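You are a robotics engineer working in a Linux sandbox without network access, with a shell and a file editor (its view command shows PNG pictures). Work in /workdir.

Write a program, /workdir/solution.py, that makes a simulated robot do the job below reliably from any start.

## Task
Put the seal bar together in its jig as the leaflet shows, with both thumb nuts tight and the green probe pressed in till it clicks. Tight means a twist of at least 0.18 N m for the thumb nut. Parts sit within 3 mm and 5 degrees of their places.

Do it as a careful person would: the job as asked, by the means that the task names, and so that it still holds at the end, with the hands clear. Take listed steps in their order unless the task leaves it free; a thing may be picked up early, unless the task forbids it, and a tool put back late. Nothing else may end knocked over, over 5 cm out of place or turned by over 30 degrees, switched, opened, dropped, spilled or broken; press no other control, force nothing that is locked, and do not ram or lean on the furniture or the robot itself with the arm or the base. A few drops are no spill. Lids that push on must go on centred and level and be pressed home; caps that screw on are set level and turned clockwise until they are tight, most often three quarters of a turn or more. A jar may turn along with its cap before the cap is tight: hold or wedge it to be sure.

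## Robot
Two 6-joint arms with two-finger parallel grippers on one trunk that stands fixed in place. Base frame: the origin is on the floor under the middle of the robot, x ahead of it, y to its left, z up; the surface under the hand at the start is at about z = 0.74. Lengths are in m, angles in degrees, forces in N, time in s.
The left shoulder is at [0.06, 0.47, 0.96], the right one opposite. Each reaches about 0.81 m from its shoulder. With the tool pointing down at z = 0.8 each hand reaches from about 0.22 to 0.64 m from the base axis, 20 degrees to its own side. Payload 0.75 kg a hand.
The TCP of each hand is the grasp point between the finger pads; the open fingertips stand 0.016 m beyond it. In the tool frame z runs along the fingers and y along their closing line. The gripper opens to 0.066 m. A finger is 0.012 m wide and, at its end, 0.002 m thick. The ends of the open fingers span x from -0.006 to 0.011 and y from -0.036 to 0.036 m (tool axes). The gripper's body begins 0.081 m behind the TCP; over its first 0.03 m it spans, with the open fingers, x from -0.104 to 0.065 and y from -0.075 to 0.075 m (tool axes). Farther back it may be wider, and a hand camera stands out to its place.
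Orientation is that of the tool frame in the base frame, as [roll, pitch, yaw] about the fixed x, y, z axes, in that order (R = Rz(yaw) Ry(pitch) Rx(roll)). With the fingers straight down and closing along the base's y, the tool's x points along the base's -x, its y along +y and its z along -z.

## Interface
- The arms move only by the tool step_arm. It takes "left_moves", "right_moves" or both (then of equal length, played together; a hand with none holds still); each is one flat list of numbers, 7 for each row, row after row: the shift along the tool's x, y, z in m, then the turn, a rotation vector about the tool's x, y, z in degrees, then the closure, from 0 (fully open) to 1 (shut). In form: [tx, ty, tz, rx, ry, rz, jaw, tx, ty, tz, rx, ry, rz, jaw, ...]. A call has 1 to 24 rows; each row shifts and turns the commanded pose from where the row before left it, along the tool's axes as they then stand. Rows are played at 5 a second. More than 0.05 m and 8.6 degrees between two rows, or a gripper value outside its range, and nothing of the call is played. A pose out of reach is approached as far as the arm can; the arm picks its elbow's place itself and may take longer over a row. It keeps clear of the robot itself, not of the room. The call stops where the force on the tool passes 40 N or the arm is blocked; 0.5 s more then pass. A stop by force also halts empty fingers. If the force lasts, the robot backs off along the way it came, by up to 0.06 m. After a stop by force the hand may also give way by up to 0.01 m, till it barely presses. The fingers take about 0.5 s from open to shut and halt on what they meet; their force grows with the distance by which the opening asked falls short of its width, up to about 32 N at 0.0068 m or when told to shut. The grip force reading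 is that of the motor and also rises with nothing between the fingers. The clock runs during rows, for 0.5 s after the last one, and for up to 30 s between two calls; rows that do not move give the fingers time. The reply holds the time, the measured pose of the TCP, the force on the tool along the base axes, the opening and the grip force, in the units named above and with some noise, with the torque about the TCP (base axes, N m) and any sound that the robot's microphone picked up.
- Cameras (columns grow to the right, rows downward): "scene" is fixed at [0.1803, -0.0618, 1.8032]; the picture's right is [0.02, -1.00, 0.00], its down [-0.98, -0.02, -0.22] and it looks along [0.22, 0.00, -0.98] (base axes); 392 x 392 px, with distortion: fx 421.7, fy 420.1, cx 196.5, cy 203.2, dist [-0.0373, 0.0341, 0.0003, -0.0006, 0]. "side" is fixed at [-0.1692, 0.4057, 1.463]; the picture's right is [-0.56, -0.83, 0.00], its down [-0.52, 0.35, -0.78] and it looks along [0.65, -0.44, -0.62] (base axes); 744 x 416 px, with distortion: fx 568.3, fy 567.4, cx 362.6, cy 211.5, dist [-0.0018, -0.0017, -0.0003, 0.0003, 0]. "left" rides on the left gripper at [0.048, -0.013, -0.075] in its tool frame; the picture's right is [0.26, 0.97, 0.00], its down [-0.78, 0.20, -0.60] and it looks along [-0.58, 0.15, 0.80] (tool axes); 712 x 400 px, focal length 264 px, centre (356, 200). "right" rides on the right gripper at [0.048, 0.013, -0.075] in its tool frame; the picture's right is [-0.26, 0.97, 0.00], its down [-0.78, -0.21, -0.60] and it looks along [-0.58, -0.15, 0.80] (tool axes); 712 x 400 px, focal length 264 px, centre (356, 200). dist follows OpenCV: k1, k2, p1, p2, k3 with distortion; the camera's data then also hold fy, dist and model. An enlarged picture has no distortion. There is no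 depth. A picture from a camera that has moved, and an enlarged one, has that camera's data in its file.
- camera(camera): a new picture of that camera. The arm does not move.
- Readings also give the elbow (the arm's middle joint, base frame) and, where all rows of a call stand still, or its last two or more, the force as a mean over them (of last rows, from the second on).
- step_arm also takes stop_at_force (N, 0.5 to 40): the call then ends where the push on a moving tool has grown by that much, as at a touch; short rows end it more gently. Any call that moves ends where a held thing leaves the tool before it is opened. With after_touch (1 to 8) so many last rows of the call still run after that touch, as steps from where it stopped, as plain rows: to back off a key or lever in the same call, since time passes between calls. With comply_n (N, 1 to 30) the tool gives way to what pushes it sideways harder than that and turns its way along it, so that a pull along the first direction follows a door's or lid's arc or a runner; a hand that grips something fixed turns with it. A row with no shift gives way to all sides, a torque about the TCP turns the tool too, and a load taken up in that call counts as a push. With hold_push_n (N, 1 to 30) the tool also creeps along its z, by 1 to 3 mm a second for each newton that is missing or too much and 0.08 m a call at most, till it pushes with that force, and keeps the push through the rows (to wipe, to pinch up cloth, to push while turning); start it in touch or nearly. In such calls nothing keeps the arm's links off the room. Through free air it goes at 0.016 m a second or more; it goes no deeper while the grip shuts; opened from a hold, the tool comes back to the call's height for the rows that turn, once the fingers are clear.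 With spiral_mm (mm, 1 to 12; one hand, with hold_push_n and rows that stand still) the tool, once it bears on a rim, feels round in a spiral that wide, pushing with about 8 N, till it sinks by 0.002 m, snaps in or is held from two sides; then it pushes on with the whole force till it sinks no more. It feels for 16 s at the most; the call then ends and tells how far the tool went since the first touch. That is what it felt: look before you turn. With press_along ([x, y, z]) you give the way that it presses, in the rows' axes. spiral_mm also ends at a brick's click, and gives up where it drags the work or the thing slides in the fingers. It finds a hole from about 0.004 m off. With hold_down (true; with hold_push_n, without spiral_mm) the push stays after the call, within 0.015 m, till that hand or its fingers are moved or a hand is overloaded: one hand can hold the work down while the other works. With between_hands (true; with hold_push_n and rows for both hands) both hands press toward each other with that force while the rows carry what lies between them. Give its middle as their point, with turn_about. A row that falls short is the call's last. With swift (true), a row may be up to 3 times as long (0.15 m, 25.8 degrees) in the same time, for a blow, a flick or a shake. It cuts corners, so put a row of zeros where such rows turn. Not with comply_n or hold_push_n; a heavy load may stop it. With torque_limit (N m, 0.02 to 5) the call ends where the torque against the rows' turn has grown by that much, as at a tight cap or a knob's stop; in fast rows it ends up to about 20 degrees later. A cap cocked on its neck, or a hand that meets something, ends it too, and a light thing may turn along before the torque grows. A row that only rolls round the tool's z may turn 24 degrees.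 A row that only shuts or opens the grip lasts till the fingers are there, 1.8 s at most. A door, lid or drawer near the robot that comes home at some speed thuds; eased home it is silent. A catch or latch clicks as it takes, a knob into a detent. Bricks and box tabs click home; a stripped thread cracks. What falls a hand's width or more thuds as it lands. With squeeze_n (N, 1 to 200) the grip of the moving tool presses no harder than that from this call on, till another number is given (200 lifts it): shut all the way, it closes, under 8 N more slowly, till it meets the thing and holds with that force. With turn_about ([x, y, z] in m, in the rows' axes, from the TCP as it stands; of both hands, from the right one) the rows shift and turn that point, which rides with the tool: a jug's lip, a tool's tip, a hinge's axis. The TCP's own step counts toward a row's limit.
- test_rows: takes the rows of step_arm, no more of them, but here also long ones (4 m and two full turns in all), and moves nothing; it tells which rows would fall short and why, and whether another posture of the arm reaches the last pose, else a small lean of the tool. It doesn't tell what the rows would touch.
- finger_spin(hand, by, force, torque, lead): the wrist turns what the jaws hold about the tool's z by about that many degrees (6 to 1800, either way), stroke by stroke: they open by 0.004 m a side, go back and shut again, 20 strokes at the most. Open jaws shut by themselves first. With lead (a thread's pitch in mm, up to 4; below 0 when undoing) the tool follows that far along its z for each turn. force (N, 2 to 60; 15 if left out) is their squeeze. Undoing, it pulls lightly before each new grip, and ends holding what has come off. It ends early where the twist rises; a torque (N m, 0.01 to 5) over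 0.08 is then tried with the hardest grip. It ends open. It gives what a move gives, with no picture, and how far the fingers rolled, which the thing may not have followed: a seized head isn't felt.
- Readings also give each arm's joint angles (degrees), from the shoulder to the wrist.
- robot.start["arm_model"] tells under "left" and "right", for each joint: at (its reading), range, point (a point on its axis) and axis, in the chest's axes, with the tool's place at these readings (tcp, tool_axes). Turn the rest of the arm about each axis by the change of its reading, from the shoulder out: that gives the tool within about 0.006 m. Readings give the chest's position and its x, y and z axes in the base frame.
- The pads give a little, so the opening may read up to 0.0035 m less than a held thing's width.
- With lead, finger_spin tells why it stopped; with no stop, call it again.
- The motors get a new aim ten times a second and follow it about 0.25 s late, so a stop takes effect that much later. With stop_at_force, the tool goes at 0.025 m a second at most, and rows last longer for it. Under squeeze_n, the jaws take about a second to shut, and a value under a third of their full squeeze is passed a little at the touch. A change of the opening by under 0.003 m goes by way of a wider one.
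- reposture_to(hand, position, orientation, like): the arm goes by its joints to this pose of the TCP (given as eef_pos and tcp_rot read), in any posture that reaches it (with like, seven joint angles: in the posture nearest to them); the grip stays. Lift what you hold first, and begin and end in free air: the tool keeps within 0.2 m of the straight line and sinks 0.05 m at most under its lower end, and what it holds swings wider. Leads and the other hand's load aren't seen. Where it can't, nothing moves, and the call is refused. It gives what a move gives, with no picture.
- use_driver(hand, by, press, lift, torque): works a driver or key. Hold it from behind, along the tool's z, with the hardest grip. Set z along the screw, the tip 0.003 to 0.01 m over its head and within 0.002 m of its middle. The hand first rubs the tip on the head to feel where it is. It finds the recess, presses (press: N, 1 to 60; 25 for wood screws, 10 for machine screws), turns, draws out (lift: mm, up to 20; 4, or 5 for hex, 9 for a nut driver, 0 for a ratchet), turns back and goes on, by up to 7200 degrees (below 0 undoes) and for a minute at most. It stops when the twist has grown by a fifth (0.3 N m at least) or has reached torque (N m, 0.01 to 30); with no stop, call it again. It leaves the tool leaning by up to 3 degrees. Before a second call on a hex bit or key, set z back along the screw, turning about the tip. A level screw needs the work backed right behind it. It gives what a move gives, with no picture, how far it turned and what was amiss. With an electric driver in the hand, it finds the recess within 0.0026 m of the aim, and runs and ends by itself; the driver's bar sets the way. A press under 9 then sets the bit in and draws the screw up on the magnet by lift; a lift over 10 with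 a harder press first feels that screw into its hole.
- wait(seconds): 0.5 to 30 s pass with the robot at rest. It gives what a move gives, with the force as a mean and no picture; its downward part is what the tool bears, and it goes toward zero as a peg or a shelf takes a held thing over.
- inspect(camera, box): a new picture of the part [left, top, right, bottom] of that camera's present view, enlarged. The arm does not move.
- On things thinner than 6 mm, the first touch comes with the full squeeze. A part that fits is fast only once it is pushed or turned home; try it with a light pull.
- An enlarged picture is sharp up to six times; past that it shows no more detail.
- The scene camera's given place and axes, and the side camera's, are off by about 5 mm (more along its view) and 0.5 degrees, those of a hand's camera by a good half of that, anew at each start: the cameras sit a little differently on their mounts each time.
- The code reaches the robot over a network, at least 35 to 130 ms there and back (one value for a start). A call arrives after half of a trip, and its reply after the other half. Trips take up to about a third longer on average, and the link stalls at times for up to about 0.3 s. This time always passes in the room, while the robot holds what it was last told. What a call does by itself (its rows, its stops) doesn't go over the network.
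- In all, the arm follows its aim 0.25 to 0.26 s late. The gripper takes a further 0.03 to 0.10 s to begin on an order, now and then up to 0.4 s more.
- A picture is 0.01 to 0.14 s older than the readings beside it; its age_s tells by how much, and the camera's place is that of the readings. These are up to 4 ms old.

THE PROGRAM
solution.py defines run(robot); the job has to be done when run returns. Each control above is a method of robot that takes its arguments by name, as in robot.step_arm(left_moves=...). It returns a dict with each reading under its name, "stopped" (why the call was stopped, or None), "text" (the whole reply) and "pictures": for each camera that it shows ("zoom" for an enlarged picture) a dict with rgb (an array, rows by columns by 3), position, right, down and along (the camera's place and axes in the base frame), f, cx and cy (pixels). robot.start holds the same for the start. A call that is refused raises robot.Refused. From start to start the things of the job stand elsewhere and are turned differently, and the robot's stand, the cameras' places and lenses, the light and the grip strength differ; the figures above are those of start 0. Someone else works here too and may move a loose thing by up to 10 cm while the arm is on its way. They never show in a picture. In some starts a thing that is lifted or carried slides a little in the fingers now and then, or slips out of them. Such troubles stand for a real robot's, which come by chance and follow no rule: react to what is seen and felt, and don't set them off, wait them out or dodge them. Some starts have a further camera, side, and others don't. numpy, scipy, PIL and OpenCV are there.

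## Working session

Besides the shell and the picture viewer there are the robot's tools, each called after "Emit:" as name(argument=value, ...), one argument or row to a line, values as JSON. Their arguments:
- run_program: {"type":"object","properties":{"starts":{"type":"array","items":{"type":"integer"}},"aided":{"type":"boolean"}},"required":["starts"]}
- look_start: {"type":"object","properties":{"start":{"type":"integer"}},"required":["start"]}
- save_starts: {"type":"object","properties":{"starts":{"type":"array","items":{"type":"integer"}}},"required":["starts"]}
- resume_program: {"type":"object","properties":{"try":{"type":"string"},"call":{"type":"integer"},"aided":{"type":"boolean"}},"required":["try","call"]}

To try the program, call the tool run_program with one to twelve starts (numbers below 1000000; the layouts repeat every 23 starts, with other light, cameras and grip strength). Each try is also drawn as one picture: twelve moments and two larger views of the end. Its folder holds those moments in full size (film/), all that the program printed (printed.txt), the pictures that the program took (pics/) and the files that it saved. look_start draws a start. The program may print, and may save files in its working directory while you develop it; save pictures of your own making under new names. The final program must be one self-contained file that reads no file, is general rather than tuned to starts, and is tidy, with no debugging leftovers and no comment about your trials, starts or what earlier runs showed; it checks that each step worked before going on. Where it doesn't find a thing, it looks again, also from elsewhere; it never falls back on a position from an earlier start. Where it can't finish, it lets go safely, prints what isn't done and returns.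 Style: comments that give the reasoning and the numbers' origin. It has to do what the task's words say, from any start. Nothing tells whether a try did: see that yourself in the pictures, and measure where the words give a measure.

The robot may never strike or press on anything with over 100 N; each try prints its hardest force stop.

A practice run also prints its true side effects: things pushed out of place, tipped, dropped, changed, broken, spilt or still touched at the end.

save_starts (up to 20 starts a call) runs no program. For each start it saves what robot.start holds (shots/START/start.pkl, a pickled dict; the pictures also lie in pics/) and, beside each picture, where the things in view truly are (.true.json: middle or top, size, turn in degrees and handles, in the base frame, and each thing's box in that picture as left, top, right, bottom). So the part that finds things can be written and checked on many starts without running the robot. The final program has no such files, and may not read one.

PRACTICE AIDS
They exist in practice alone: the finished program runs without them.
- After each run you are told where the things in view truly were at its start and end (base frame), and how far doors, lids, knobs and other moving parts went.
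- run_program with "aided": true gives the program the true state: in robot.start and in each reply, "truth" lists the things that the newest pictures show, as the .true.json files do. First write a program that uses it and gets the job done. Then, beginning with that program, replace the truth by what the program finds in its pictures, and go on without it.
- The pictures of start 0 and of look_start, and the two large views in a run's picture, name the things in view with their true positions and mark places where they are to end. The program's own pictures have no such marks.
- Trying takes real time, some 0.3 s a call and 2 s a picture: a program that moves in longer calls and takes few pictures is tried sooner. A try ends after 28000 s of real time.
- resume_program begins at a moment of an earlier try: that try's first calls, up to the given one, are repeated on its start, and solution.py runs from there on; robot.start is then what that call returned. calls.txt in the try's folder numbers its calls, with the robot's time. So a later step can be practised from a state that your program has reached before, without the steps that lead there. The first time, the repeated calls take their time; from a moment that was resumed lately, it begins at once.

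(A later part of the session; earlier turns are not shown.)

```bash
cd /workdir && cat src/d_arm.py src/e_bench.py
```

```text
# ---------------------------------------------------------------- the arms
# Link lengths follow from robot.start["arm_model"].  The joints are waist, shoulder, elbow,
# forearm roll, wrist pitch and tool roll, in radians about z, y, y, z, y, z.

ELBOW, FOREARM, HAND = np.array([0.0595, 0, 0.3]), 0.3, 0.1998
UPPER, STRAIGHT = norm(ELBOW), np.arctan2(ELBOW[0], ELBOW[2])
# Inside the joints' ranges, and clear of the straight elbow and the straight wrist.
LOWEST = rad([-120, -60, deg(STRAIGHT) + 9, -110, 16, -171])
HIGHEST = rad([120, 68.5, 160, 110, 120, 171])
# Half the play that friction leaves between a joint and its aim.
SLACK = rad([0.27, 0.58, 0.33, 0.13, 0.15, 0.15])
WIDEST = 0.066


class Trouble(Exception):
    """A step did not work out; the job looks again and tries anew."""


def spin(axis, angles):
    return Rotation.from_rotvec(np.multiply.outer(angles, axis)).as_matrix()


def links(q, side):
    """Frames at the elbow, the wrist and the TCP, for one set of joints or a stack."""
    q0, q1, q2, q3, q4, q5 = np.asarray(q).T
    upper = spin(EZ, q0) @ spin(EY, q1)
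    fore = upper @ spin(EY, q2) @ spin(EZ, q3)
    tool = fore @ spin(EY, q4) @ spin(EZ, q5)
    elbow = shoulder(side) + upper @ ELBOW
    wrist = elbow + FOREARM * fore[..., 2]
    return frame(elbow, upper), frame(wrist, fore), frame(wrist + HAND * tool[..., 2], tool)


def shoulder(side):
    return np.array([0.06, -0.47 * side, 0.96])


def solve_joints(T, side):
    """The joints, elbow up, for a pose of the TCP or a stack; out of reach the elbow is straight."""
    x, y, z = (T[..., :3, 3] - HAND * T[..., :3, 2] - shoulder(side)).T
    bend = np.arccos(np.clip((x * x + y * y + z * z - UPPER ** 2 - FOREARM ** 2) / (2 * UPPER * FOREARM), -1, 1))
    waist = np.arctan2(y, x)
    lift = np.arctan2(np.hypot(x, y), z) - np.arctan2(FOREARM * np.sin(bend), UPPER + FOREARM * np.cos(bend))
    W = np.swapaxes(spin(EZ, waist) @ spin(EY, lift + bend), -1, -2) @ T[..., :3, :3]
    return np.stack([waist, lift - STRAIGHT, bend + STRAIGHT, np.arctan2(W[..., 1, 2], W[..., 0, 2]),
                     np.arccos(np.clip(W[..., 2, 2], -1, 1)), np.arctan2(W[..., 2, 1], -W[..., 2, 0])], -1)


def leaning(azimuth, tilt, roll=0):
    """The tool tilted from straight down toward an azimuth; at roll 0 its camera is underneath."""
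    return rot(EZ, azimuth) @ rot(EY, 180 - tilt) @ rot(EZ, roll)


def jacobian(function, x):
    """How the pose function(x) moves with each number in x."""
    here = function(x)
    return np.array([offset(here, function(x + d)) for d in 1e-5 * np.eye(len(x))]).T / 1e-5


class Arm:
    """One arm.  Its poses are true ones, of the point between the fingertips' middles: the
    readings are corrected by what the hand's camera has seen of the bar."""

    # What may be off, as seen from the hand's camera: the joints' zeros, the hand on the
    # wrist, and the shoulder's place against the scene camera's idea of the bar.
    DOUBT = np.r_[rad([1.5, 1.3, 1.3, 4, 2.5, 2.5]), spread(2, 0.3), np.array([7, 7, 3]) * MM]

    def __init__(self, robot, name):
        self.robot, self.name = robot, name
        self.side = 1 if name == "right" else -1
        self.errors, self.doubt, self.sightings = np.zeros(15), np.diag(self.DOUBT ** 2), []
        self.read(robot.start)
        self.aim, self.opening = self.q, self.gap
        self.sag, self.slack = np.zeros(6), SLACK
        self.given_mount = inv(self.reading) @ camera_pose(robot.start["pictures"][name])
        self.mount = shifted(self.given_mount, -5 * MM * EX)

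    # -- where the hand is

    def read(self, reply):
        self.reply = reply
        turned = Rotation.from_euler("xyz", reply[self.name + "_tcp_rot"], degrees=True)
        self.reading = frame(reply[self.name + "_eef_pos"], turned.as_matrix())
        self.gap = reply[self.name + "_finger_gap"]
        # The joints are given to 0.1 degree only, a millimetre at the hand; the pose refines them.
        q = rad(np.delete(reply[self.name + "_joint angles"], 2)) * [self.side, 1, 1, self.side, 1, self.side]
        J = jacobian(lambda x: links(x, self.side)[2], q)
        noise = np.diag(spread(0.05, 0.03) ** 2) / rad(0.03) ** 2
        self.q = q + J.T @ np.linalg.solve(J @ J.T + noise, offset(links(q, self.side)[2], self.reading))

    def pose_at(self, q, errors=None):
        e = self.errors if errors is None else errors
        return shifted(links(q + e[:6], self.side)[2] @ twist(e[6:12], np.zeros(3)), e[12:])

    def joints_for(self, T):
        e = self.errors
        return solve_joints(shifted(T, -e[12:]) @ inv(twist(e[6:12], np.zeros(3))), self.side) - e[:6]

    def room(self, q):
        """How far joints are from their limits, in degrees; below 0 they are beyond."""
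        q_true = q + self.errors[:6] * [0, 0, 1, 0, 0, 0]
        return deg(np.minimum(np.minimum(q, q_true) - LOWEST, HIGHEST - q).min(-1))

    @property
    def pose(self):
        return self.pose_at(self.q)

    def pose_doubt(self):
        """Standard deviations of the hand's pose."""
        J = jacobian(lambda e: self.pose_at(self.q, e), self.errors)
        return np.hypot(np.sqrt(np.diag(J @ self.doubt @ J.T)), spread(1, 0.25))

    def learn(self, true_pose, cov):
        """Take in a sighting of where the hand truly is, and fit the errors to all so far."""
        cov = cov + np.diag(spread(0.8, 0.2) ** 2)
        self.sightings.append((self.q, true_pose, np.linalg.inv(cov)))
        for _ in range(3):
            information, pull = np.diag(self.DOUBT ** -2), -self.errors / self.DOUBT ** 2
            for q, seen, weight in self.sightings:
                J = jacobian(lambda e: self.pose_at(q, e), self.errors)
                information += J.T @ weight @ J
                pull += J.T @ weight @ offset(self.pose_at(q), seen)
            self.doubt = np.linalg.inv(information)
            self.errors = self.errors + self.doubt @ pull

    def camera_at(self, given):
        """The true pose of the hand's camera, from the one given with its picture."""
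        return self.pose @ inv(self.reading) @ given @ inv(self.given_mount) @ self.mount

    def solids(self, whole=True):
        """The whole arm, or just the fingers."""
        elbow, wrist, _ = (shifted(T, self.errors[12:]) for T in links(self.q + self.errors[:6], self.side))
        rest = [UPPER_ARM.at(elbow), LOWER_ARM.at(wrist)] + [s.at(self.pose) for s in GRIPPER]
        return [s.at(self.pose) for s in fingers(self.gap)] + (rest if whole else [])

    def looking_at(self, point, azimuth, tilt, roll, distance):
        """The pose from which the camera sees a point just beyond the open fingertips."""
        R = leaning(azimuth, tilt, roll)
        return frame(point - R @ (unit([-0.25, -0.09 * self.side, 1]) * distance + self.mount[:3, 3]), R)

    # -- moving

    def divided(self, path, shift, turn):
        """The joint path, with its steps halved till none is longer than so many mm and degrees."""
        path = np.array(path)
        while True:
            poses = links(path, self.side)[2]
            steps = inv(poses[:-1]) @ poses[1:]
            turns = np.maximum(Rotation.from_matrix(steps[:, :3, :3]).magnitude(), abs(np.diff(path, axis=0)).max(1))
            long = np.flatnonzero((norm(steps[:, :3, 3], axis=1) > shift * MM) | (deg(turns) > turn))
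            if len(long) == 0:
                return path
            path = np.insert(path, long + 1, (path[long] + path[long + 1]) / 2, 0)

    def play(self, aims, **options):
        """Send joint aims as rows.  Returns why the robot stopped, if it did."""
        aims = self.divided([self.aim, *aims], 45, 8)[1:]
        for first in range(0, len(aims), 24):
            poses = links(np.vstack([self.aim, aims[first:first + 24]]), self.side)[2]
            steps = inv(poses[:-1]) @ poses[1:]
            rows = np.c_[steps[:, :3, 3], Rotation.from_matrix(steps[:, :3, :3]).as_rotvec(degrees=True),
                         [np.clip(1 - self.opening / WIDEST, 0, 1)] * len(steps)]
            self.read(self.robot.step_arm(**{self.name + "_moves": rows.ravel().tolist()}, **options))
            if self.reply["stopped"]:
                self.aim = self.q
                return self.reply["stopped"]
            self.aim = aims[first:first + 24][-1]
        return None

    def lead(self, q, way):
        """Aim minus joint at which each joint begins to move the given way (1 or -1; 0 gives the
        middle of its slack).  The shoulder sags and rubs more the farther the wrist is out."""
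        out = UPPER * np.sin(q[..., 1] + STRAIGHT) + FOREARM * np.sin(q[..., 1] + q[..., 2]) - 0.42
        lead = self.sag + way * self.slack
        lead[..., 1] += rad(1.9 * way[..., 1] - 3.8) * out
        return lead

    def follow(self, path, pace=20, free=True, **options):
        """Go through joint positions at pace mm a row.  What a free move falls short by corrects
        the leads; but joints also stick and slip by chance, so only a part of it is believed."""
        qs = self.divided([self.q, *path], pace, min(7.5, 0.4 * pace + 2))
        way = np.diff(qs, axis=0)
        way = np.sign(way) * (abs(way) > rad(0.03))
        aims = qs[1:] + self.lead(qs[1:], way)
        stopped = self.play(np.vstack([aims, aims[-1]]), **options)
        if free and not stopped:
            short, way = qs[-1] - self.q, way[-1]
            stuck = (self.q - qs[0]) * way < rad(0.05) * abs(way)
            far = abs(qs[-1] - qs[0]).max() > rad(5)
            this_way, other_way = (0.8, 0.8) if far else (np.where(stuck, 1, 0.55), np.where(stuck, 0.2, 0.25))
            slack = np.clip(self.slack + way * (this_way - other_way) * short / 2, 0.5 * SLACK, 2 * SLACK)
            self.sag, self.slack = self.sag + this_way * short - way * (slack - self.slack), slack
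        return stopped

    def line(self, goal, start=None):
        """Joint positions along the straight line to a pose."""
        start = self.pose if start is None else start
        step = offset(start, goal)
        n = int(max(norm(step[:3]) / (10 * MM), deg(norm(step[3:])) / 5)) + 1
        return self.joints_for(np.array([between(start, goal, t) for t in span(0, 1, n + 1)[1:]]))

    def move(self, goal, pace=10, **options):
        path = self.line(goal)
        if self.room(path).min() < -3.5:
            raise Trouble("a move is out of reach")
        stopped = self.follow(path, pace, **options)
        if stopped:
            raise Trouble(stopped)

    def settle(self, goal, within):
        """Creep up to a pose till the hand is within so many mm of it sideways, counting a
        turn as it shows 50 mm from the TCP.  The height matters less.  It gives up on meeting
        something: friction alone reads as 6 N upward at most."""
        for _ in range(10):
            if norm(offset(self.pose, goal) * [1, 1, 0.4, 0.03, 0.03, 0.05]) < within * MM:
                break
            leads = self.sag, self.slack
            self.move(goal)
            if self.reply[self.name + "_contact_force"][2] > 10:
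                self.sag, self.slack = leads
                self.relax()
                break

    def grip(self, opening, rows=3, **options):
        """Work the fingers with the arm at rest."""
        self.opening = opening
        return self.play(np.array([self.aim] * rows), **options)

    def relax(self):
        """Put the aims in the middle of the slack, where the joints neither push nor creep."""
        self.play(np.array([self.q + self.lead(self.q, np.zeros(6))]))

    def travel(self, goal, ground, load=None, pace=25):
        """Go to a pose by the joints, lifted at both ends as far as it takes to clear the ground."""
        points = np.vstack([skin(fingers(self.opening) + GRIPPER, 12)] + ([] if load is None else [load]))
        ends = np.array([self.pose, goal])
        if self.room(self.joints_for(goal)) < -2:
            raise Trouble("a pose is out of reach")
        inward = unit((shoulder(self.side) - ends[:, :3, 3]) * [1, 1, 0])
        least = min(12 * MM, ground.clearance(ends, points, 10).min() - MM)
        for back, up in ((0, 0), (0, 30), (5, 60), (15, 100), (60, 60), (40, 150), (120, 150)):
            lifted = self.joints_for(shifted(ends, (back * inward + up * EZ) * MM))
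            way = np.vstack([self.q, np.clip(lifted, LOWEST, HIGHEST), self.joints_for(goal)])
            dense = np.vstack([span(a, b, 3 + int(deg(abs(b - a).max()) / 1.5)) for a, b in zip(way, way[1:])])
            if ground.clearance(self.pose_at(dense), points, 10).min() > least:
                stopped = self.follow(way[1:] if up else way[-1:], pace)
                if stopped:
                    raise Trouble(stopped)
                return
        raise Trouble("no clear way for the " + self.name + " hand")


# ---------------------------------------------------------------- the bench

# The plan of the bench, in cells of 1 mm: rows along x, columns along y.
CORNER = np.array([0.1, -0.7])
GRID = np.dstack(np.mgrid[:820, :1400]) * MM + CORNER


def cells(points):
    """Row and column of the plan under each point."""
    index = np.clip(np.rint((points[..., :2] - CORNER) / MM), 0, np.array(GRID.shape[:2]) - 1)
    return tuple(np.moveaxis(index.astype(int), -1, 0))


def disc(radius):
    return cv2.getStructuringElement(cv2.MORPH_ELLIPSE, (2 * radius + 1, 2 * radius + 1))


def wider_than(mask, radius):
    """The parts of a mask into which a disc of that radius fits."""
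    core = cv2.distanceTransform(mask.astype(np.uint8), cv2.DIST_L2, 5) > radius
    return cv2.distanceTransform((~core).astype(np.uint8), cv2.DIST_L2, 5) <= radius + 1


def plan_view(shots, height):
    """The colours that the pictures show, laid on a level plane so high above the bench."""
    points = np.dstack([GRID[::2, ::2], np.full(GRID[::2, ::2].shape[:2], TABLE + height)])
    plan = np.full(points.shape[:2], UNSEEN, np.uint8)
    for shot in shots:
        plan = np.where(plan == UNSEEN, shot.plan(points), plan)
    return plan.repeat(2, 0).repeat(2, 1)


def candidates(shape, rest, shots, yaws, count=4):
    """The poses on the bench, the likeliest first, at which the shape's patches lie on their
    colours.  rest is its pose over the point of the bench top that it stands on."""
    points, colour = apply(rest, shape.patches[:, :3]), shape.patches[:, 3].astype(int)
    own = np.flatnonzero(colour != BLUE)
    plan = plan_view(shots, points[own, 2].mean())
    suits = np.stack([cv2.blur(SUITS[c][plan], (3, 3)) for c in range(len(SUITS))])
    # Only where its innermost patch fits, on things much smaller than the leaflet.
    key = own[norm(points[own, :2], axis=1).argmin()]
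    likely = (suits[colour[key]] > 0.7) & ~wider_than(plan != BLUE, 75)
    where = GRID[::3, ::3][likely[::3, ::3]]
    if len(where) == 0:
        return []
    scores = np.array([suits[(colour, *cells(where[:, None] + ((points - points[key]) @ rot(EZ, yaw).T)[:, :2]))]
                       .mean(1) for yaw in yaws])
    found = []
    while len(found) < count and scores.max() > 0.62:
        turn, k = np.unravel_index(scores.argmax(), scores.shape)
        R = rot(EZ, yaws[turn])
        found.append(frame(np.r_[where[k] - (R @ points[key])[:2], TABLE], R) @ rest)
        scores[:, norm(where - where[k], axis=1) < 20 * MM] = 0
    return found


class Relief:
    """How high things stand on the bench, for keeping the hand and its load clear of them."""

    def __init__(self, heights):
        self.heights, self.grown = heights, {}

    def plus(self, solids):
        heights = self.heights.copy()
        for solid in solids:
            (top, left), (bottom, right) = np.transpose(cells(np.array([solid.corners.min(0), solid.corners.max(0)])))
            area = np.s_[top:bottom + 1, left:right + 1]
            roofs = solid.planes[solid.planes[:, 2] > 0.02]
            z = (-(GRID[area] @ roofs[:, :2].T + roofs[:, 3]) / roofs[:, 2]).min(-1)
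            inside = solid.distance(np.dstack([GRID[area], z])) < 0.5 * MM
            heights[area] = np.where(inside, np.maximum(z, heights[area]), heights[area])
        return Relief(heights)

    def clearance(self, poses, points, radius):
        """For each pose, how high its lowest point is over whatever lies within radius mm of it."""
        if radius not in self.grown:
            self.grown[radius] = cv2.dilate(self.heights, disc(radius))
        placed = points @ poses[..., :3, :3].swapaxes(-1, -2) + poses[..., None, :3, 3]
        return (placed[..., 2] - self.grown[radius][cells(placed)]).min(-1)


def relief(shots, bar, known):
    """The relief of all but the known solids, and the free part of the bench.  What is not
    blue stands on the bench, and its width tells its height: the plate's thin rest is 10 mm
    high, the probe's stand 45 mm, and the leaflet and the bin behind the bar are walls."""
    plan, eye = plan_view(shots, 0), shots[0].pose[:3, 3]
    explained = np.zeros_like(plan)
    for solid in known:
        rays = solid.corners - eye
        shadow = np.vstack([eye + rays * (TABLE - eye[2]) / rays[:, 2:], solid.corners])
        cv2.fillConvexPoly(explained, cv2.convexHull(np.transpose(cells(shadow)[::-1]).astype(np.int32)), 1)
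    other = np.isin(plan, (BRASS, BROWN, GREEN, LIGHT)) & (GRID[..., 0] > 0.21) & (cv2.dilate(explained, disc(4)) == 0)
    heights = np.full(plan.shape, TABLE, np.float32)
    heights[wider_than(other, 3.2)] = TABLE + 11 * MM
    heights[wider_than(other, 11.5)] = TABLE + 48 * MM
    heights[wider_than(other & (GRID[..., 0] > bar[0, 3]), 35)] = TABLE + 0.27
    # The floor is blue too, so only what lies near the bar counts as free bench.
    near = (abs(GRID - bar[:2, 3]) < (0.21, 0.42)).all(-1)
    free = near & ~wider_than(plan != BLUE, 3.2) & (explained == 0)
    return Relief(heights).plus([DECK]), free
```

```bash
cd /workdir && cat src/f_eyes.py src/g_plan.py
```

```text
# ---------------------------------------------------------------- the cameras

class Eyes:
    """The scene camera and the hands' cameras, all tied to the bar."""

    def __init__(self, robot, arms):
        self.robot, self.arms, self.start = robot, arms, robot.start["pictures"]
        self.scene_pose = camera_pose(self.start["scene"])
        self.tint = {}

    def pose(self, camera):
        arm = self.arms.get(camera)
        return arm.pose @ arm.mount if arm else self.scene_pose

    def shot(self, camera, box=None):
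        """A new picture of the whole view or of a part; enlarging takes out the distortion."""
        rows, columns = self.start[camera]["rgb"].shape[:2]
        box = [0, 0, columns, rows] if box is None else [float(b) for b in box]
        picture = self.robot.inspect(camera=camera, box=box)["pictures"]["zoom"]
        if camera not in self.tint:
            self.tint[camera] = bench_tint(picture["rgb"])
        pose = self.pose(camera)
        if camera in self.arms:
            pose = self.arms[camera].camera_at(camera_pose(picture))
        screens = [s for arm in self.arms.values() for s in arm.solids(whole=arm.name != camera)]
        return Shot(picture, pose, self.tint[camera], screens)

    def close_up(self, camera, points, margin=10 * MM):
        """A picture enlarged, up to six times, to the points and a margin round them."""
        view = self.start[camera]
        size = np.array(view["rgb"].shape[1::-1])
        local = apply(inv(self.pose(camera)), points)
        local = local[local[:, 2] > 0.02]
        if len(local) == 0:
            return self.shot(camera)
        uv = view["f"] * local[:, :2] / local[:, 2:] + [view["cx"], view["cy"]]
        border = view["f"] * margin / local[:, 2].mean()
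        low, high = np.clip(uv.min(0) - border, 0, size), np.clip(uv.max(0) + border, 0, size)
        half = size * max(1 / 6, ((high - low) / size).max()) / 2
        middle = np.clip((low + high) / 2, half, size - half)
        return self.shot(camera, np.r_[middle - half, middle + half])

    def overview(self):
        """The scene camera's view in four quarters."""
        size = np.array(self.start["scene"]["rgb"].shape[1::-1])
        return [self.shot("scene", np.r_[corner, corner + 0.52 * size])
                for corner in 0.48 * size * np.array([[0, 0], [0, 1], [1, 0], [1, 1]])]

    def find_bar(self):
        """The bar's pose; the scene camera's is corrected to agree with it."""
        for guess in candidates(BAR, frame(), self.overview(), range(0, 360, 4), 2):
            shot = self.close_up("scene", apply(guess, BAR.patches[:, :3]))
            bar = locate(BAR, guess, [shot], spread((5, 5, 0.01), (0.01, 0.01, 3))).pose
            fit = locate(BAR, bar, [shot], spread(5, 0.5), self.scene_pose[:3, 3])
            if fit.share > 0.45:
                self.scene_pose = bar @ inv(fit.pose) @ self.scene_pose
                return bar
        raise Trouble("the seal bar is not in view")

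    def find_fingertips(self, arm):
        """Measure how the hand's camera sits against the fingers.  The known opening gives the scale."""
        arm.grip(0.04, 4)
        tips = fingertips(arm.gap)
        shot = self.close_up(arm.name, apply(arm.pose, tips.edges[:, :3]), 6 * MM)
        shot.pose, shot.screens = arm.mount, []
        fit = max((match_edges(tips, frame((x * MM, y * MM, 0)), frame(), [shot], spread(3, 0.1), np.zeros(3), [],
                               (3, 2, 1.5, 1, 0.7, 0.5, 0.3)) for x in (-4, 0, 4) for y in (-4, 0, 4)),
                  key=lambda fit: fit.found)
        if fit.share > 0.75:
            arm.mount = inv(fit.pose) @ arm.mount
        arm.grip(WIDEST)
        return fit.share > 0.75

    def sight(self, arm, stack, bar, load=(), detail=None):
        """Let the hand's camera tell from the bar where the hand truly is.  Returns its pictures,
        tied to the bar: one of the whole and one of the detail; none if it can't make the bar out."""
        shots = [self.close_up(arm.name, apply(bar, BAR.patches[:, :3]), 4 * arm.pose_doubt()[:3].max() + 5 * MM)]
        shots += [] if detail is None else [self.close_up(arm.name, detail, 20 * MM)]
        hand = arm.pose
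        fit = locate(stack, bar, shots, 1.3 * arm.pose_doubt(), hand[:3, 3], load)
        if fit.share < 0.45 or fit.found < 80:
            return []
        for shot in shots:
            shot.pose = bar @ inv(fit.pose) @ shot.pose
        arm.learn(bar @ inv(fit.pose) @ hand, fit.cov)
        return shots

    def lookout(self, arm, shape, pose, stack, bar, ground):
        """The pose from which a hand's camera sees the bar well and adds most to what the scene
        camera sees of a part over it, keeping well clear of the other arm."""
        other = [s for a in self.arms.values() if a is not arm for s in a.solids()]
        solids, load, prior = stack.solids_at(bar), shape.solids_at(pose), np.diag(spread(1.5, 1.5) ** -2)
        known = prior + 0.3 * View(self.start["scene"], self.scene_pose, other).information(shape, pose, solids)
        point = 0.6 * pose[:3, 3] + 0.4 * apply(bar, [0, 0, 0.02])
        azimuth = heading(point - shoulder(arm.side))
        poses = np.array([arm.looking_at(point, azimuth + aside, tilt, roll, distance) for aside, tilt, roll, distance
                          in product(range(-75, 76, 15), (15, 30, 45), (-40, 0, 40), (0.25, 0.3, 0.35))])
        poses = poses[arm.room(arm.joints_for(poses)) > 5]
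        poses = poses[ground.clearance(poses, skin(fingers(WIDEST) + GRIPPER, 15), 25) > 30 * MM]
        if len(poses) == 0:
            raise Trouble("there is no room to look from")
        lever = np.r_[1, 1, 1, [np.ptp(shape.edges[:, :3], axis=0).max() / 3] * 3]

        def doubt(T):
            view = View(self.start[arm.name], T @ arm.mount, other + [s.at(T) for s in fingers(WIDEST)])
            cov = inv(known + view.information(shape, pose, solids)) + inv(prior + view.information(stack, bar, load))
            return np.diag(cov) @ lever ** 2 * (0.2 + norm(view.pose[:3, 3] - point))
        return min(np.random.default_rng(0).permutation(poses)[:70], key=doubt)


# ---------------------------------------------------------------- how to hold things

class Kind:
    """A kind of part.  It is pinched across its x, and seats are its places in the bar's frame."""

    def __init__(self, name, shape, width, rest, yaws, seats, above, turns, grips, costs, shallower=0, fall=0):
        self.name, self.shape, self.width = name, shape, width * MM
        self.yaws = yaws                        # the ways it may point on the bench
        self.rest = frame(rest * MM * EZ)       # as it lies on the bench
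        self.seats = [frame(np.array(seat[:3]) * MM, rot(EX, seat[3])) for seat in seats]
        self.above = above * MM                 # over its seat by this much, it touches nothing
        self.turns = frame(R=np.array(turns))   # those that leave it looking the same
        self.shallower = shallower * MM         # how much higher it may be pinched
        self.fall = fall * MM                   # from how high it may be let go
        self.skin = skin(shape.solids, 6)
        body = np.array([apply(grip, BODY) for grip in grips])
        apart = np.min([solid.distance(body).min(1) for solid in shape.solids], axis=0) > 4 * MM
        self.grips, self.costs = np.array(grips)[apart], np.array(costs)[apart]


def pinches(places, height, lowest, leans, rolls, off_centre):
    """Poses of the tool in a part's frame, and their costs.  The tool leans about the closing
    line and aims at (0, place, height); the lower corner of a fingertip gets down to lowest."""
    grips, costs = [], []
    for place, lean, roll in product(places, leans, rolls):
        R = rot(EX, lean) @ leaning(90, 0, roll)
        beyond = (height - lowest - 5 * abs(np.sin(rad(lean)))) / np.cos(rad(lean))
        grips.append(frame((np.array([0, place, height]) + R[:, 2] * (beyond - 16)) * MM, R))
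        costs.append(off_centre * abs(place) + (lean / 25) ** 2)
    return grips, costs


BODY = skin(GRIPPER, 12)
LEANS, HALF_TURN = range(-56, 57, 4), [np.eye(3), rot(EZ, 180)]
# The fingers cannot follow a heater into its groove, so it rolls the last millimetres by itself.
HEATER = Kind("heater", make_heater(), 12.5, 7.3, range(0, 360, 3), [(x, -14.4, BAR_TOP, 0) for x in (GROOVE_X, -GROOVE_X)], 12,
              [rot(EY, a) for a in range(0, 360, 6)], *pinches(range(-30, 46, 10), 0, -4, LEANS, (0, 180), 0.15), fall=9)
CLAMP = Kind("clamp", make_slab(16, LIGHT), 54, 0, range(0, 180, 3), [(0, 0, BAR_TOP, 0)], STUD_TOP - BAR_TOP,
             HALF_TURN, *pinches(range(-48, 49, 6), 10, 2, LEANS, (0,), 0.4), shallower=7, fall=10)
PLATE = Kind("plate", make_slab(10, BROWN), 54, 0, range(0, 180, 3), [(0, 0, CLAMP_TOP, 0)], STUD_TOP - CLAMP_TOP,
             HALF_TURN, *pinches(range(-48, 49, 6), 7, 1.5, LEANS, (0,), 0.2), shallower=2.5, fall=4)
NUT = Kind("nut", make_nut(), 27.3, 0, [0], [(0, y, PLATE_TOP, 0) for y in (STUD_Y, -STUD_Y)], STUD_TOP - PLATE_TOP,
           [rot(EZ, a) for a in range(0, 360, 10)], *pinches((0,), 13, 4, LEANS, (0,), 0), shallower=5)
# The probe lies down but goes in upright, so the tool leans toward its tip both times.
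PROBE = Kind("probe", make_probe(), 18, 9, range(0, 360, 6), [(0, 0, PLATE_TOP + 19, 90)], 33,
             [rot(EY, a) for a in range(0, 360, 10)], *pinches((2,), 0, -6.5, LEANS, (0, 180), 0), shallower=4)


def hand_room(poses, opening, ground):
    """For poses of the hand: by how much it must be raised for the fingers to clear the
    ground, and a mark for the room that the whole hand then has (minus infinity: too little)."""
    points = skin(fingers(opening), 5)
    raised = np.maximum(0, 0.9 * MM - ground.clearance(poses, points, 1))
    poses = shifted(poses, np.outer(raised, EZ))
    mark = 4 * (ground.clearance(poses, points, 5) > 0) + np.clip(ground.clearance(poses, BODY, 12) / MM, -10, 16) / 3
    return raised, np.where(ground.clearance(poses, BODY, 5) > 3 * MM, mark, -np.inf)


def rate(arm, kind, grips, pose, ground, opening, give, heights=(0, 0.03)):
    """For each grip of a part at this pose: the mark of the best way to hold it so, and the
    tool's pose then.  The tool may stay higher by give, and must reach the two heights above it."""
    tools = pose @ kind.turns @ grips[:, None]
    marks = np.full(tools.shape[:2], -np.inf)
    fit = (tools[..., 2, 2] < -0.2) & (abs(tools[..., 2, 1]) < (0.7 if kind is HEATER else 0.35))
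    if fit.any():
        room = np.minimum(*(arm.room(arm.joints_for(shifted(tools[fit], up * EZ))) for up in heights))
        fit[fit], room = room > 0, room[room > 0]
    if fit.any():
        raised, mark = hand_room(tools[fit], opening, ground)
        # One finger lower than the other, or the hand held higher, makes the grip less sure.
        mark += 2.5 * np.sqrt(np.minimum(room, 14)) - 12 * abs(tools[fit][:, 2, 1]) - raised / MM
        marks[fit] = np.where(raised <= give, mark, -np.inf)
        tools[fit] = shifted(tools[fit], np.outer(raised, EZ))
    return marks.max(1), tools[np.arange(len(tools)), marks.argmax(1)]


def rate_place(arm, kind, grips, target, ground):
    return rate(arm, kind, grips, target, ground, kind.width + 5 * MM, kind.fall, (kind.fall, kind.above + 5 * MM))


class Move:
    """One arm taking a part from the tool pose pick, with the fingers so far open, to a target."""

    def __init__(self, mark, arm, pick, opening, target):
        self.mark, self.arm, self.pick, self.opening, self.target = mark, arm, pick, opening, target


def plan_move(arms, kind, pose, target, ground):
    """The best move of a part to the target in one grip, or None."""
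    moves = []
    for arm in arms:
        there = rate_place(arm, kind, kind.grips, target, ground)[0] - kind.costs
        good = np.argsort(-there)[:min(120, np.isfinite(there).sum())]
        for spare, cost in ((12, 0), (6, 5)) if len(good) else ():
            opening = min(WIDEST, kind.width + spare * MM)
            here, picks = rate(arm, kind, kind.grips[good], pose, ground, opening, kind.shallower)
            marks = here + there[good] - cost
            if np.isfinite(marks.max()):
                moves.append(Move(marks.max(), arm, picks[marks.argmax()], opening, target))
    return max(moves, key=lambda move: move.mark, default=None)


def spots(kind, free, near):
    """Poses on free parts of the bench, those nearest to a point first."""
    room = cv2.distanceTransform(free.astype(np.uint8), cv2.DIST_L2, 5) * MM
    found = []
    for (x, y), yaw in product(GRID[::30, ::30][room[::30, ::30] > 0.03], [a for a in kind.yaws if a % 30 == 0]):
        T = frame((x, y, TABLE), rot(EZ, yaw)) @ kind.rest
        if room[cells(apply(T, kind.skin))].min() > 16 * MM:
            found.append(T)
    return sorted(found, key=lambda T: norm(T[:2, 3] - near))


def plan_detour(arms, kind, pose, seat, ground, free):
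    """A move to a place on the bench from which some arm can bring the part to its seat."""
    found = []
    for spot in spots(kind, free, np.array([0.4, 0.5 * seat[1, 3]]))[:150]:
        first = plan_move(arms, kind, pose, spot, ground)
        second = first and plan_move(arms, kind, spot, seat, ground)
        if second:
            found.append((first.mark + second.mark, first))
            if len(found) == 6:
                break
    return max(found, key=lambda f: f[0])[1] if found else None
```

```bash
cd /workdir && cat src/h_job.py src/dbg.py
```

```text
# ---------------------------------------------------------------- the job

class Part:
    """A part that is not on its seat yet."""

    def __init__(self, kind, pose):
        self.kind, self.pose = kind, pose

    def solids(self):
        return self.kind.shape.solids_at(self.pose)


class Job:
    def __init__(self, robot):
        self.arms = [Arm(robot, name) for name in ("left", "right")]
        self.eyes = Eyes(robot, {arm.name: arm for arm in self.arms})
        self.to_do = [(kind, seat) for kind in (HEATER, CLAMP, PLATE, NUT, PROBE) for seat in kind.seats]
        self.stack = BAR                        # the bar with all that is on it
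        self.bar = self.rack = self.free = None
        self.loose = []
        # Till the bench has been seen, all on it is taken to be a hand's width high.
        self.bench = Relief(np.full(GRID.shape[:2], TABLE + 0.1, np.float32))

    # -- what lies where

    def solids(self, but=None):
        if self.bar is None:
            return []
        rack = [] if self.rack is None else RACK.solids_at(self.rack)
        return self.stack.solids_at(self.bar) + rack + [s for p in self.loose if p is not but for s in p.solids()]

    def ground(self, but=None):
        return self.bench.plus(self.solids(but))

    def park(self, arm):
        """Take a hand out of the scene camera's view of the parts."""
        goal = frame((0.27, -0.47 * arm.side, 1.03), leaning(0, 0))
        if norm(arm.pose[:3, 3] - goal[:3, 3]) > 0.04:
            arm.travel(goal, self.ground().plus(self.other(arm).solids() * (self.bar is not None)), pace=35)

    def find(self, kind, count, shots):
        """The parts of a kind that lie on the bench, by the scene camera."""
        found = []
        for guess in candidates(kind.shape, kind.rest, shots, kind.yaws, count + 7):
            if kind is HEATER and self.rack is not None and norm((guess - self.rack)[:2, 3]) < 0.06:
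                guess = shifted(guess, (RACK_SEAT * MM - kind.rest[2, 3]) * ray_up(shots[0], guess))
            if min(solid.distance(guess[:3, 3] * [1, 1, 0] + (TABLE + 7 * MM) * EZ) for solid in BAR.solids_at(self.bar)) < 2 * MM:
                continue
            shot = self.eyes.close_up("scene", apply(guess, kind.shape.patches[:, :3]))
            sigma = spread((4, 4, 0.5), (7, 7, 3)) if kind is PLATE else spread((3, 3, 0.1), (0.1, 0.1, 3))
            fit = locate(kind.shape, shifted(guess, 4 * MM * ray_up(shot, guess) * (kind is PLATE)), [shot], sigma)
            if fit.share > (0.25 if kind is PROBE else 0.48) and all(norm((fit.pose - p.pose)[:3, 3]) > 12 * MM for p in found):
                found.append(Part(kind, fit.pose))
            if len(found) == count:
                break
        return found

    def survey(self):
        """Find the parts that are still to go on, and what else stands in the way."""
        for arm in self.arms:
            self.park(arm)
        shots = self.eyes.overview()
        self.rack = None
        for guess in candidates(RACK, frame(), shots, range(0, 180, 4), 1):
            self.rack = locate(RACK, guess, shots, spread((3, 3, 0.1), (0.1, 0.1, 3))).pose
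        kinds = [kind for kind, _ in self.to_do]
        self.loose = [part for kind in dict.fromkeys(kinds) for part in self.find(kind, kinds.count(kind), shots)]
        self.bench, self.free = relief(shots, self.bar, self.solids())

    def calibrate(self, arm):
        """Look at the bar from several postures, the first ones well clear of everything."""
        self.eyes.find_fingertips(arm)
        middle, ground = apply(self.bar, [0, -0.014, 0.03]), self.ground()
        azimuth = heading(middle - shoulder(arm.side))
        for aside, tilt, roll, distance in ((0, 30, 0, 0.3), (0, 30, 0, 0.24), (30, 45, 0, 0.22), (-25, 40, 60, 0.2),
                                            (30, 35, 140, 0.2), (30, 35, -140, 0.2), (-20, 30, -70, 0.2)):
            pose = arm.looking_at(middle, azimuth + aside * arm.side, tilt, roll, distance)
            if arm.room(arm.joints_for(pose)) > 0:
                arm.travel(pose, ground)
                self.eyes.sight(arm, self.stack, self.bar)
        self.park(arm)

    # -- picking up

    def plan(self, parts, seat):
        """The part to take next and its move: to the seat if any gets there in one grip."""
        plans = [(plan_move(self.arms, p.kind, p.pose, seat, self.ground(p)), p) for p in parts]
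        if not any(move for move, _ in plans):
            plans = [(plan_detour(self.arms, p.kind, p.pose, seat, self.ground(p), self.free), p) for p in parts]
        if not any(move for move, _ in plans):
            raise Trouble("no hand can take it" if parts else "it is not in view")
        return max((plan for plan in plans if plan[0]), key=lambda plan: plan[0].mark)

    def approach(self, parts, seat):
        """Bring a hand over one of the parts, and measure that part with the hand's camera."""
        for _ in range(3):
            move, part = self.plan(parts, seat)
            arm, kind, expected = move.arm, part.kind, part.pose
            for other in self.arms:
                if other is not arm:
                    self.park(other)
            arm.opening = move.opening
            arm.travel(standing_off(move.pick), self.ground())
            shot = self.eyes.close_up(arm.name, apply(expected, kind.skin), 15 * MM)
            tilt = 6 if kind is PLATE else 0.7
            fit = locate(kind.shape, expected, [shot], spread((4, 4, 3 if kind is PLATE else 1.5), (tilt, tilt, 3)),
                         solids=self.solids(part))
            if fit.share < 0.45:
                raise Trouble("it is no longer where it was")
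            part.pose = fit.pose
            move.pick = fit.pose @ inv(expected) @ move.pick
            # The room round the fingers was judged for the expected pose.
            if (abs(offset(expected, fit.pose)) < spread((6, 6, 2.5), (2, 2, 5))).all():
                return move, part
        raise Trouble("it does not lie still")

    def pick(self, move, part):
        """Pinch the part and lift it.  Returns its pose in the tool's frame."""
        arm, kind = move.arm, part.kind
        arm.settle(shifted(move.pick, 20 * MM * EZ), 1.5)
        arm.move(move.pick, 5, free=False)
        dprint('   at pick', (offset(move.pick, arm.pose) * [1e3, 1e3, 1e3, 57, 57, 57]).round(1))
        arm.settle(move.pick, 1.2)
        arm.relax()
        held = inv(arm.pose) @ part.pose
        arm.grip(0, 5)
        dprint('   gap', arm.gap, 'held', held[:3, 3] * 1e3)
        if not -4.5 * MM < arm.gap - kind.width < 2 * MM:
            arm.grip(move.opening)
            arm.move(shifted(arm.pose, 25 * MM * EZ))
            raise Trouble("the fingers missed it")
        self.loose.remove(part)
        arm.move(shifted(arm.pose, 25 * MM * EZ), 5)
        return self.look_at_load(arm, kind, shifted(held, -held[1, 3] * EY))

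    def look_at_load(self, arm, kind, held):
        """Where the part is in the fingers: it can slide between the pads and swivel on them."""
        shot = self.eyes.close_up(arm.name, apply(arm.pose @ held, kind.skin))
        shot.pose = inv(arm.pose) @ shot.pose
        fit = locate(kind.shape, held, [shot], spread((2, 0.7, 2), (1.5, 5, 1.5)), np.zeros(3))
        return fit.pose

    # -- putting down

    def other(self, arm):
        return self.arms[arm is self.arms[0]]

    def watch(self, watcher, kind, pose):
        """Bring the free hand to where it sees a part at the bar."""
        ground = self.ground().plus(self.other(watcher).solids() + kind.shape.solids_at(pose))
        watcher.opening = WIDEST
        watcher.travel(self.eyes.lookout(watcher, kind.shape, pose, self.stack, self.bar, ground), ground)
        watcher.relax()

    def measure(self, arm, kind, pose, sigma):
        """Measure a part at the bar with the scene camera and both hands' cameras."""
        points, load = apply(pose, kind.skin), kind.shape.solids_at(pose)
        small = np.ptp(kind.skin, axis=0).max() < 0.1
        shots = self.eyes.sight(self.other(arm), self.stack, self.bar, load, points if small else None)[-1:]
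        if not shots:
            raise Trouble("the watching hand does not make out the bar")
        shots += [self.eyes.close_up("scene", points)] + self.eyes.sight(arm, self.stack, self.bar, load)
        return locate(kind.shape, pose, shots, sigma, solids=self.stack.solids_at(self.bar))

    def carry(self, arm, kind, held, target):
        """Bring the load over the target.  Returns the part's pose there."""
        ground = self.ground()
        marks, tools = rate_place(arm, kind, inv(held)[None], target, ground)
        dprint('   place mark', marks, 'raised', (tools[0] @ held - target)[2, 3] * 1e3)
        if not np.isfinite(marks[0]):
            raise Trouble("it cannot be set down as it is held")
        goal = tools[0] @ held
        over = shifted(goal, (target[2, 3] + kind.above + 12 * MM - goal[2, 3]) * EZ)
        arm.travel(over @ inv(held), ground, apply(held, kind.skin), pace=15)
        return goal

    def align(self, arm, kind, held, goal, height):
        """Hold the part just over its seat.  Returns its pose in the hand."""
        self.watch(self.other(arm), kind, arm.pose @ held)
        for up in (9, 4):
            arm.settle(shifted(goal, (height + up * MM) * EZ) @ inv(held), 1)
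            arm.relax()
            fit = self.measure(arm, kind, arm.pose @ held, spread(1.5, 1.5))
            held = inv(arm.pose) @ fit.pose
            dprint('   part vs goal', (offset(goal, fit.pose) * [1e3, 1e3, 1e3, 57, 57, 57]).round(1))
        return held

    def sink(self, arm, tool, step):
        """Go down toward the tool pose till it is reached or the hand stalls.  Returns what is left."""
        stalls, left, leads = 0, arm.pose[2, 3] - tool[2, 3], (arm.sag, arm.slack)
        while stalls < 3 and left > 0.7 * MM and arm.reply[arm.name + "_contact_force"][2] < 8:
            goal = shifted(tool, max(left - step * MM, 0) * EZ)
            if arm.room(arm.joints_for(goal)) < -0.7:
                break
            arm.move(goal, 3)
            before, left = left, arm.pose[2, 3] - tool[2, 3]
            stalls = stalls + 1 if before - left < 0.6 * MM else 0
            leads = leads if stalls else (arm.sag, arm.slack)
            dprint('   lower', (offset(tool, arm.pose) * [1e3, 1e3, 1e3, 57, 57, 57]).round(1), arm.reply[arm.name + '_contact_force'])
        arm.sag, arm.slack = leads
        return left

    def lower(self, arm, tool, left, enough):
        """Lower the load till it is within enough of its goal.  Where it catches on an edge it is
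        lifted a little and tried again, each time half a millimetre to another side."""
        for aside in [0 * EX, 0 * EX, *ring(EZ, 5)[[0, 2, 4, 1, 3]]]:
            aim = shifted(tool, 0.6 * MM * aside)
            arm.settle(shifted(aim, (left + 2.5 * MM) * EZ), 0.5)
            left = self.sink(arm, aim, 3)
            if left < enough:
                return True
            dprint('   CAUGHT', left * 1e3)
        return False

    def let_go(self, arm, kind):
        arm.relax()
        arm.grip(kind.width + 6 * MM)
        there = arm.pose
        arm.move(shifted(there, 20 * MM * EZ), 5)
        arm.move(standing_off(there))

    def assemble(self, kind, seat):
        target = self.bar @ seat
        while True:
            self.survey()
            move, part = self.approach([p for p in self.loose if p.kind is kind], target)
            arm = move.arm
            dprint('MOVE', kind.name, arm.name, round(move.mark), 'direct' if move.target is target else move.target[:3, 3], deg(arm.joints_for(move.pick)).round(), inv(part.pose) @ move.pick[:, 3])
            held = self.pick(move, part)
            goal = self.carry(arm, kind, held, move.target)
            if move.target is target:
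                break
            arm.settle(shifted(goal, 8 * MM * EZ) @ inv(held), 2)
            arm.move(shifted(goal, -1.5 * MM * EZ) @ inv(held), 3, free=False)
            self.let_go(arm, kind)
        height = target[2, 3] + kind.above - goal[2, 3]
        held = self.align(arm, kind, held, goal, height)
        tool = goal @ inv(held)
        checkpoint(self, kind.name + '_over', dict(arm=arm.name, tool=tool, held=held, height=height))
        if kind in (NUT, PROBE):
            raise Trouble('not yet')
        self.lower(arm, tool, height, 3 * MM if kind is HEATER else kind.fall + MM)
        fit = self.measure(arm, kind, arm.pose @ held, spread(1.5, 1.5))
        dprint('   before release', (offset(target, fit.pose) * [1e3, 1e3, 1e3, 57, 57, 57]).round(1))
        self.let_go(arm, kind)
        fit = self.measure(arm, kind, target, spread(2, 2))
        print(kind.name, 'seated', (offset(target, fit.pose) * [1e3, 1e3, 1e3, 57, 57, 57]).round(1), round(fit.share, 2))
        self.stack = self.stack.plus(kind.shape, seat)
        self.park(self.other(arm))

    def begin(self):
        for arm in self.arms:
            self.park(arm)
        self.bar = self.eyes.find_bar()
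        self.survey()
        for arm in self.arms:
            self.calibrate(arm)

    def go_on(self):
        while self.to_do:
            checkpoint(self, 'todo%d' % len(self.to_do))
            self.assemble(*self.to_do[0])
            del self.to_do[0]


RACK_SEAT = 20


def ray_up(shot, T):
    """The step toward the camera that raises a thing by 1."""
    ray = shot.pose[:3, 3] - T[:3, 3]
    return ray / ray[2]


def standing_off(tool):
    """From here the hand's camera sees what the fingers would pinch at the tool pose."""
    return shifted(tool, 25 * MM * EZ - 30 * MM * tool[:3, 2])


def run(robot):
    job = Job(robot)
    try:
        job.begin()
        job.go_on()
    except Trouble as trouble:
        print('trouble', trouble)

# ---- development only
import pickle, time as _time
_LOG = []
import builtins as _b
_OUT = open('dbg.txt', 'w')
def dprint(*a): _b.print(*a, file=_OUT); _OUT.flush()
def print(*a): _b.print(*a); dprint('##', *a)
_shot0 = Eyes.shot
def _shot(self, camera, box=None):
    s = _shot0(self, camera, box); s.index = len(_LOG); s.camera = camera
    _LOG.append(dict(camera=camera, pose=s.pose.copy(), tint=self.tint[camera], screens=[(x.corners, x.planes) for x in s.screens], fits=[],
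                     arms={n: (a.pose, a.q, a.gap, a.mount, a.errors) for n, a in self.arms.items()}))
    return s
Eyes.shot = _shot
_locate0 = locate
def _name(shape):
    if len(shape.edges) > len(BAR.edges): return 'BAR'
    for k, v in globals().items():
        if v is shape or getattr(v, 'shape', None) is shape: return k
    return '?'
def locate(shape, T, shots, sigma, pivot=None, solids=()):
    f = _locate0(shape, T, shots, sigma, pivot, solids)
    o = offset(T, f.pose)
    dprint('   fit', _name(shape), [(s.camera, s.index) for s in shots], f.found, round(f.share, 2), 'moved', (o[:3] * 1e3).round(1), deg(o[3:]).round(1),
          'sd', (np.sqrt(np.diag(f.cov)) * [1e3, 1e3, 1e3, 57, 57, 57]).round(1))
    for s in shots: _LOG[s.index]['fits'].append(dict(name=_name(shape), T0=T, T=f.pose, sigma=sigma, pivot=pivot, pose=s.pose.copy(), share=f.share, group=[x.index for x in shots],
                                                      solids=[(x.corners, x.planes) for x in solids]))
    return f
_CALLS = []
_play0 = Arm.play
def _play(self, aims, **k):
    q0 = self.q; r = _play0(self, aims, **k)
    _CALLS.append(dict(name=self.name, q0=q0, aim=self.aim, q=self.q, edges=np.array([self.lead(self.q,-np.ones(6)),self.lead(self.q,np.ones(6))]), pose=self.pose, n=len(aims), text=self.reply['text'], stopped=r))
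    if r: dprint('   STOP', self.name, r)
    odd = [l for l in self.reply['text'].split('\n') if not l.startswith(('left', 'right', 'chest', 'clock'))]
    if odd: dprint('   REPLY', self.reply['clock'], odd)
    return r
Arm.play = _play
np.set_printoptions(suppress=True, linewidth=200, precision=4)
import io, zlib, base64
def _shared(): return {k: v for k, v in globals().items() if isinstance(v, (Kind, Shape))}
class _Counted:
    def __init__(s, robot, n=0): s._r, s.n, s.start = robot, n, robot.start; s.Refused = robot.Refused
    def __getattr__(s, k):
        f = getattr(s._r, k)
        def g(**a): s.n += 1; return f(**a)
        return g
def checkpoint(job, label, extra=None):
    ids = {id(v): k for k, v in _shared().items()}; robot = job.eyes.robot; ids[id(robot)] = 'robot'
    class P(pickle.Pickler):
        def persistent_id(s, o):
            if id(o) in ids: return ids[id(o)]
            if isinstance(o, type) and globals().get(o.__name__) is o and o.__name__ in ('Job', 'Arm', 'Eyes', 'Relief', 'Part', 'Shape', 'Solid', 'Move', 'Hold'): return o.__name__
            if isinstance(o, np.ndarray) and o.dtype == np.uint8 and o.ndim == 3: return 'rgb%d,%d' % o.shape[:2]
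    job.bench.grown = {}
    f = io.BytesIO(); P(f).dump((job, extra, robot.n)); open('cp_%s_%d.bin' % (label, robot.n), 'wb').write(zlib.compress(f.getvalue()))
    dprint('CHECKPOINT', label, robot.n, 'clock', max(a.reply['clock'] for a in job.arms))
def restore(robot):
    class U(pickle.Unpickler):
        def persistent_load(s, k): return robot if k == 'robot' else np.zeros((*eval(k[3:]), 3), np.uint8) if k.startswith('rgb') else globals()[k]
    job, extra, robot.n = U(io.BytesIO(zlib.decompress(base64.b64decode(STATE)))).load()
    return job, extra
_run0 = run
def run(robot):
    robot = _Counted(robot)
    try: _run0(robot)
    except Exception:
        import traceback; print(traceback.format_exc()[-400:])
    finally: pickle.dump((_LOG, _CALLS), open('log.pkl', 'wb'))
```

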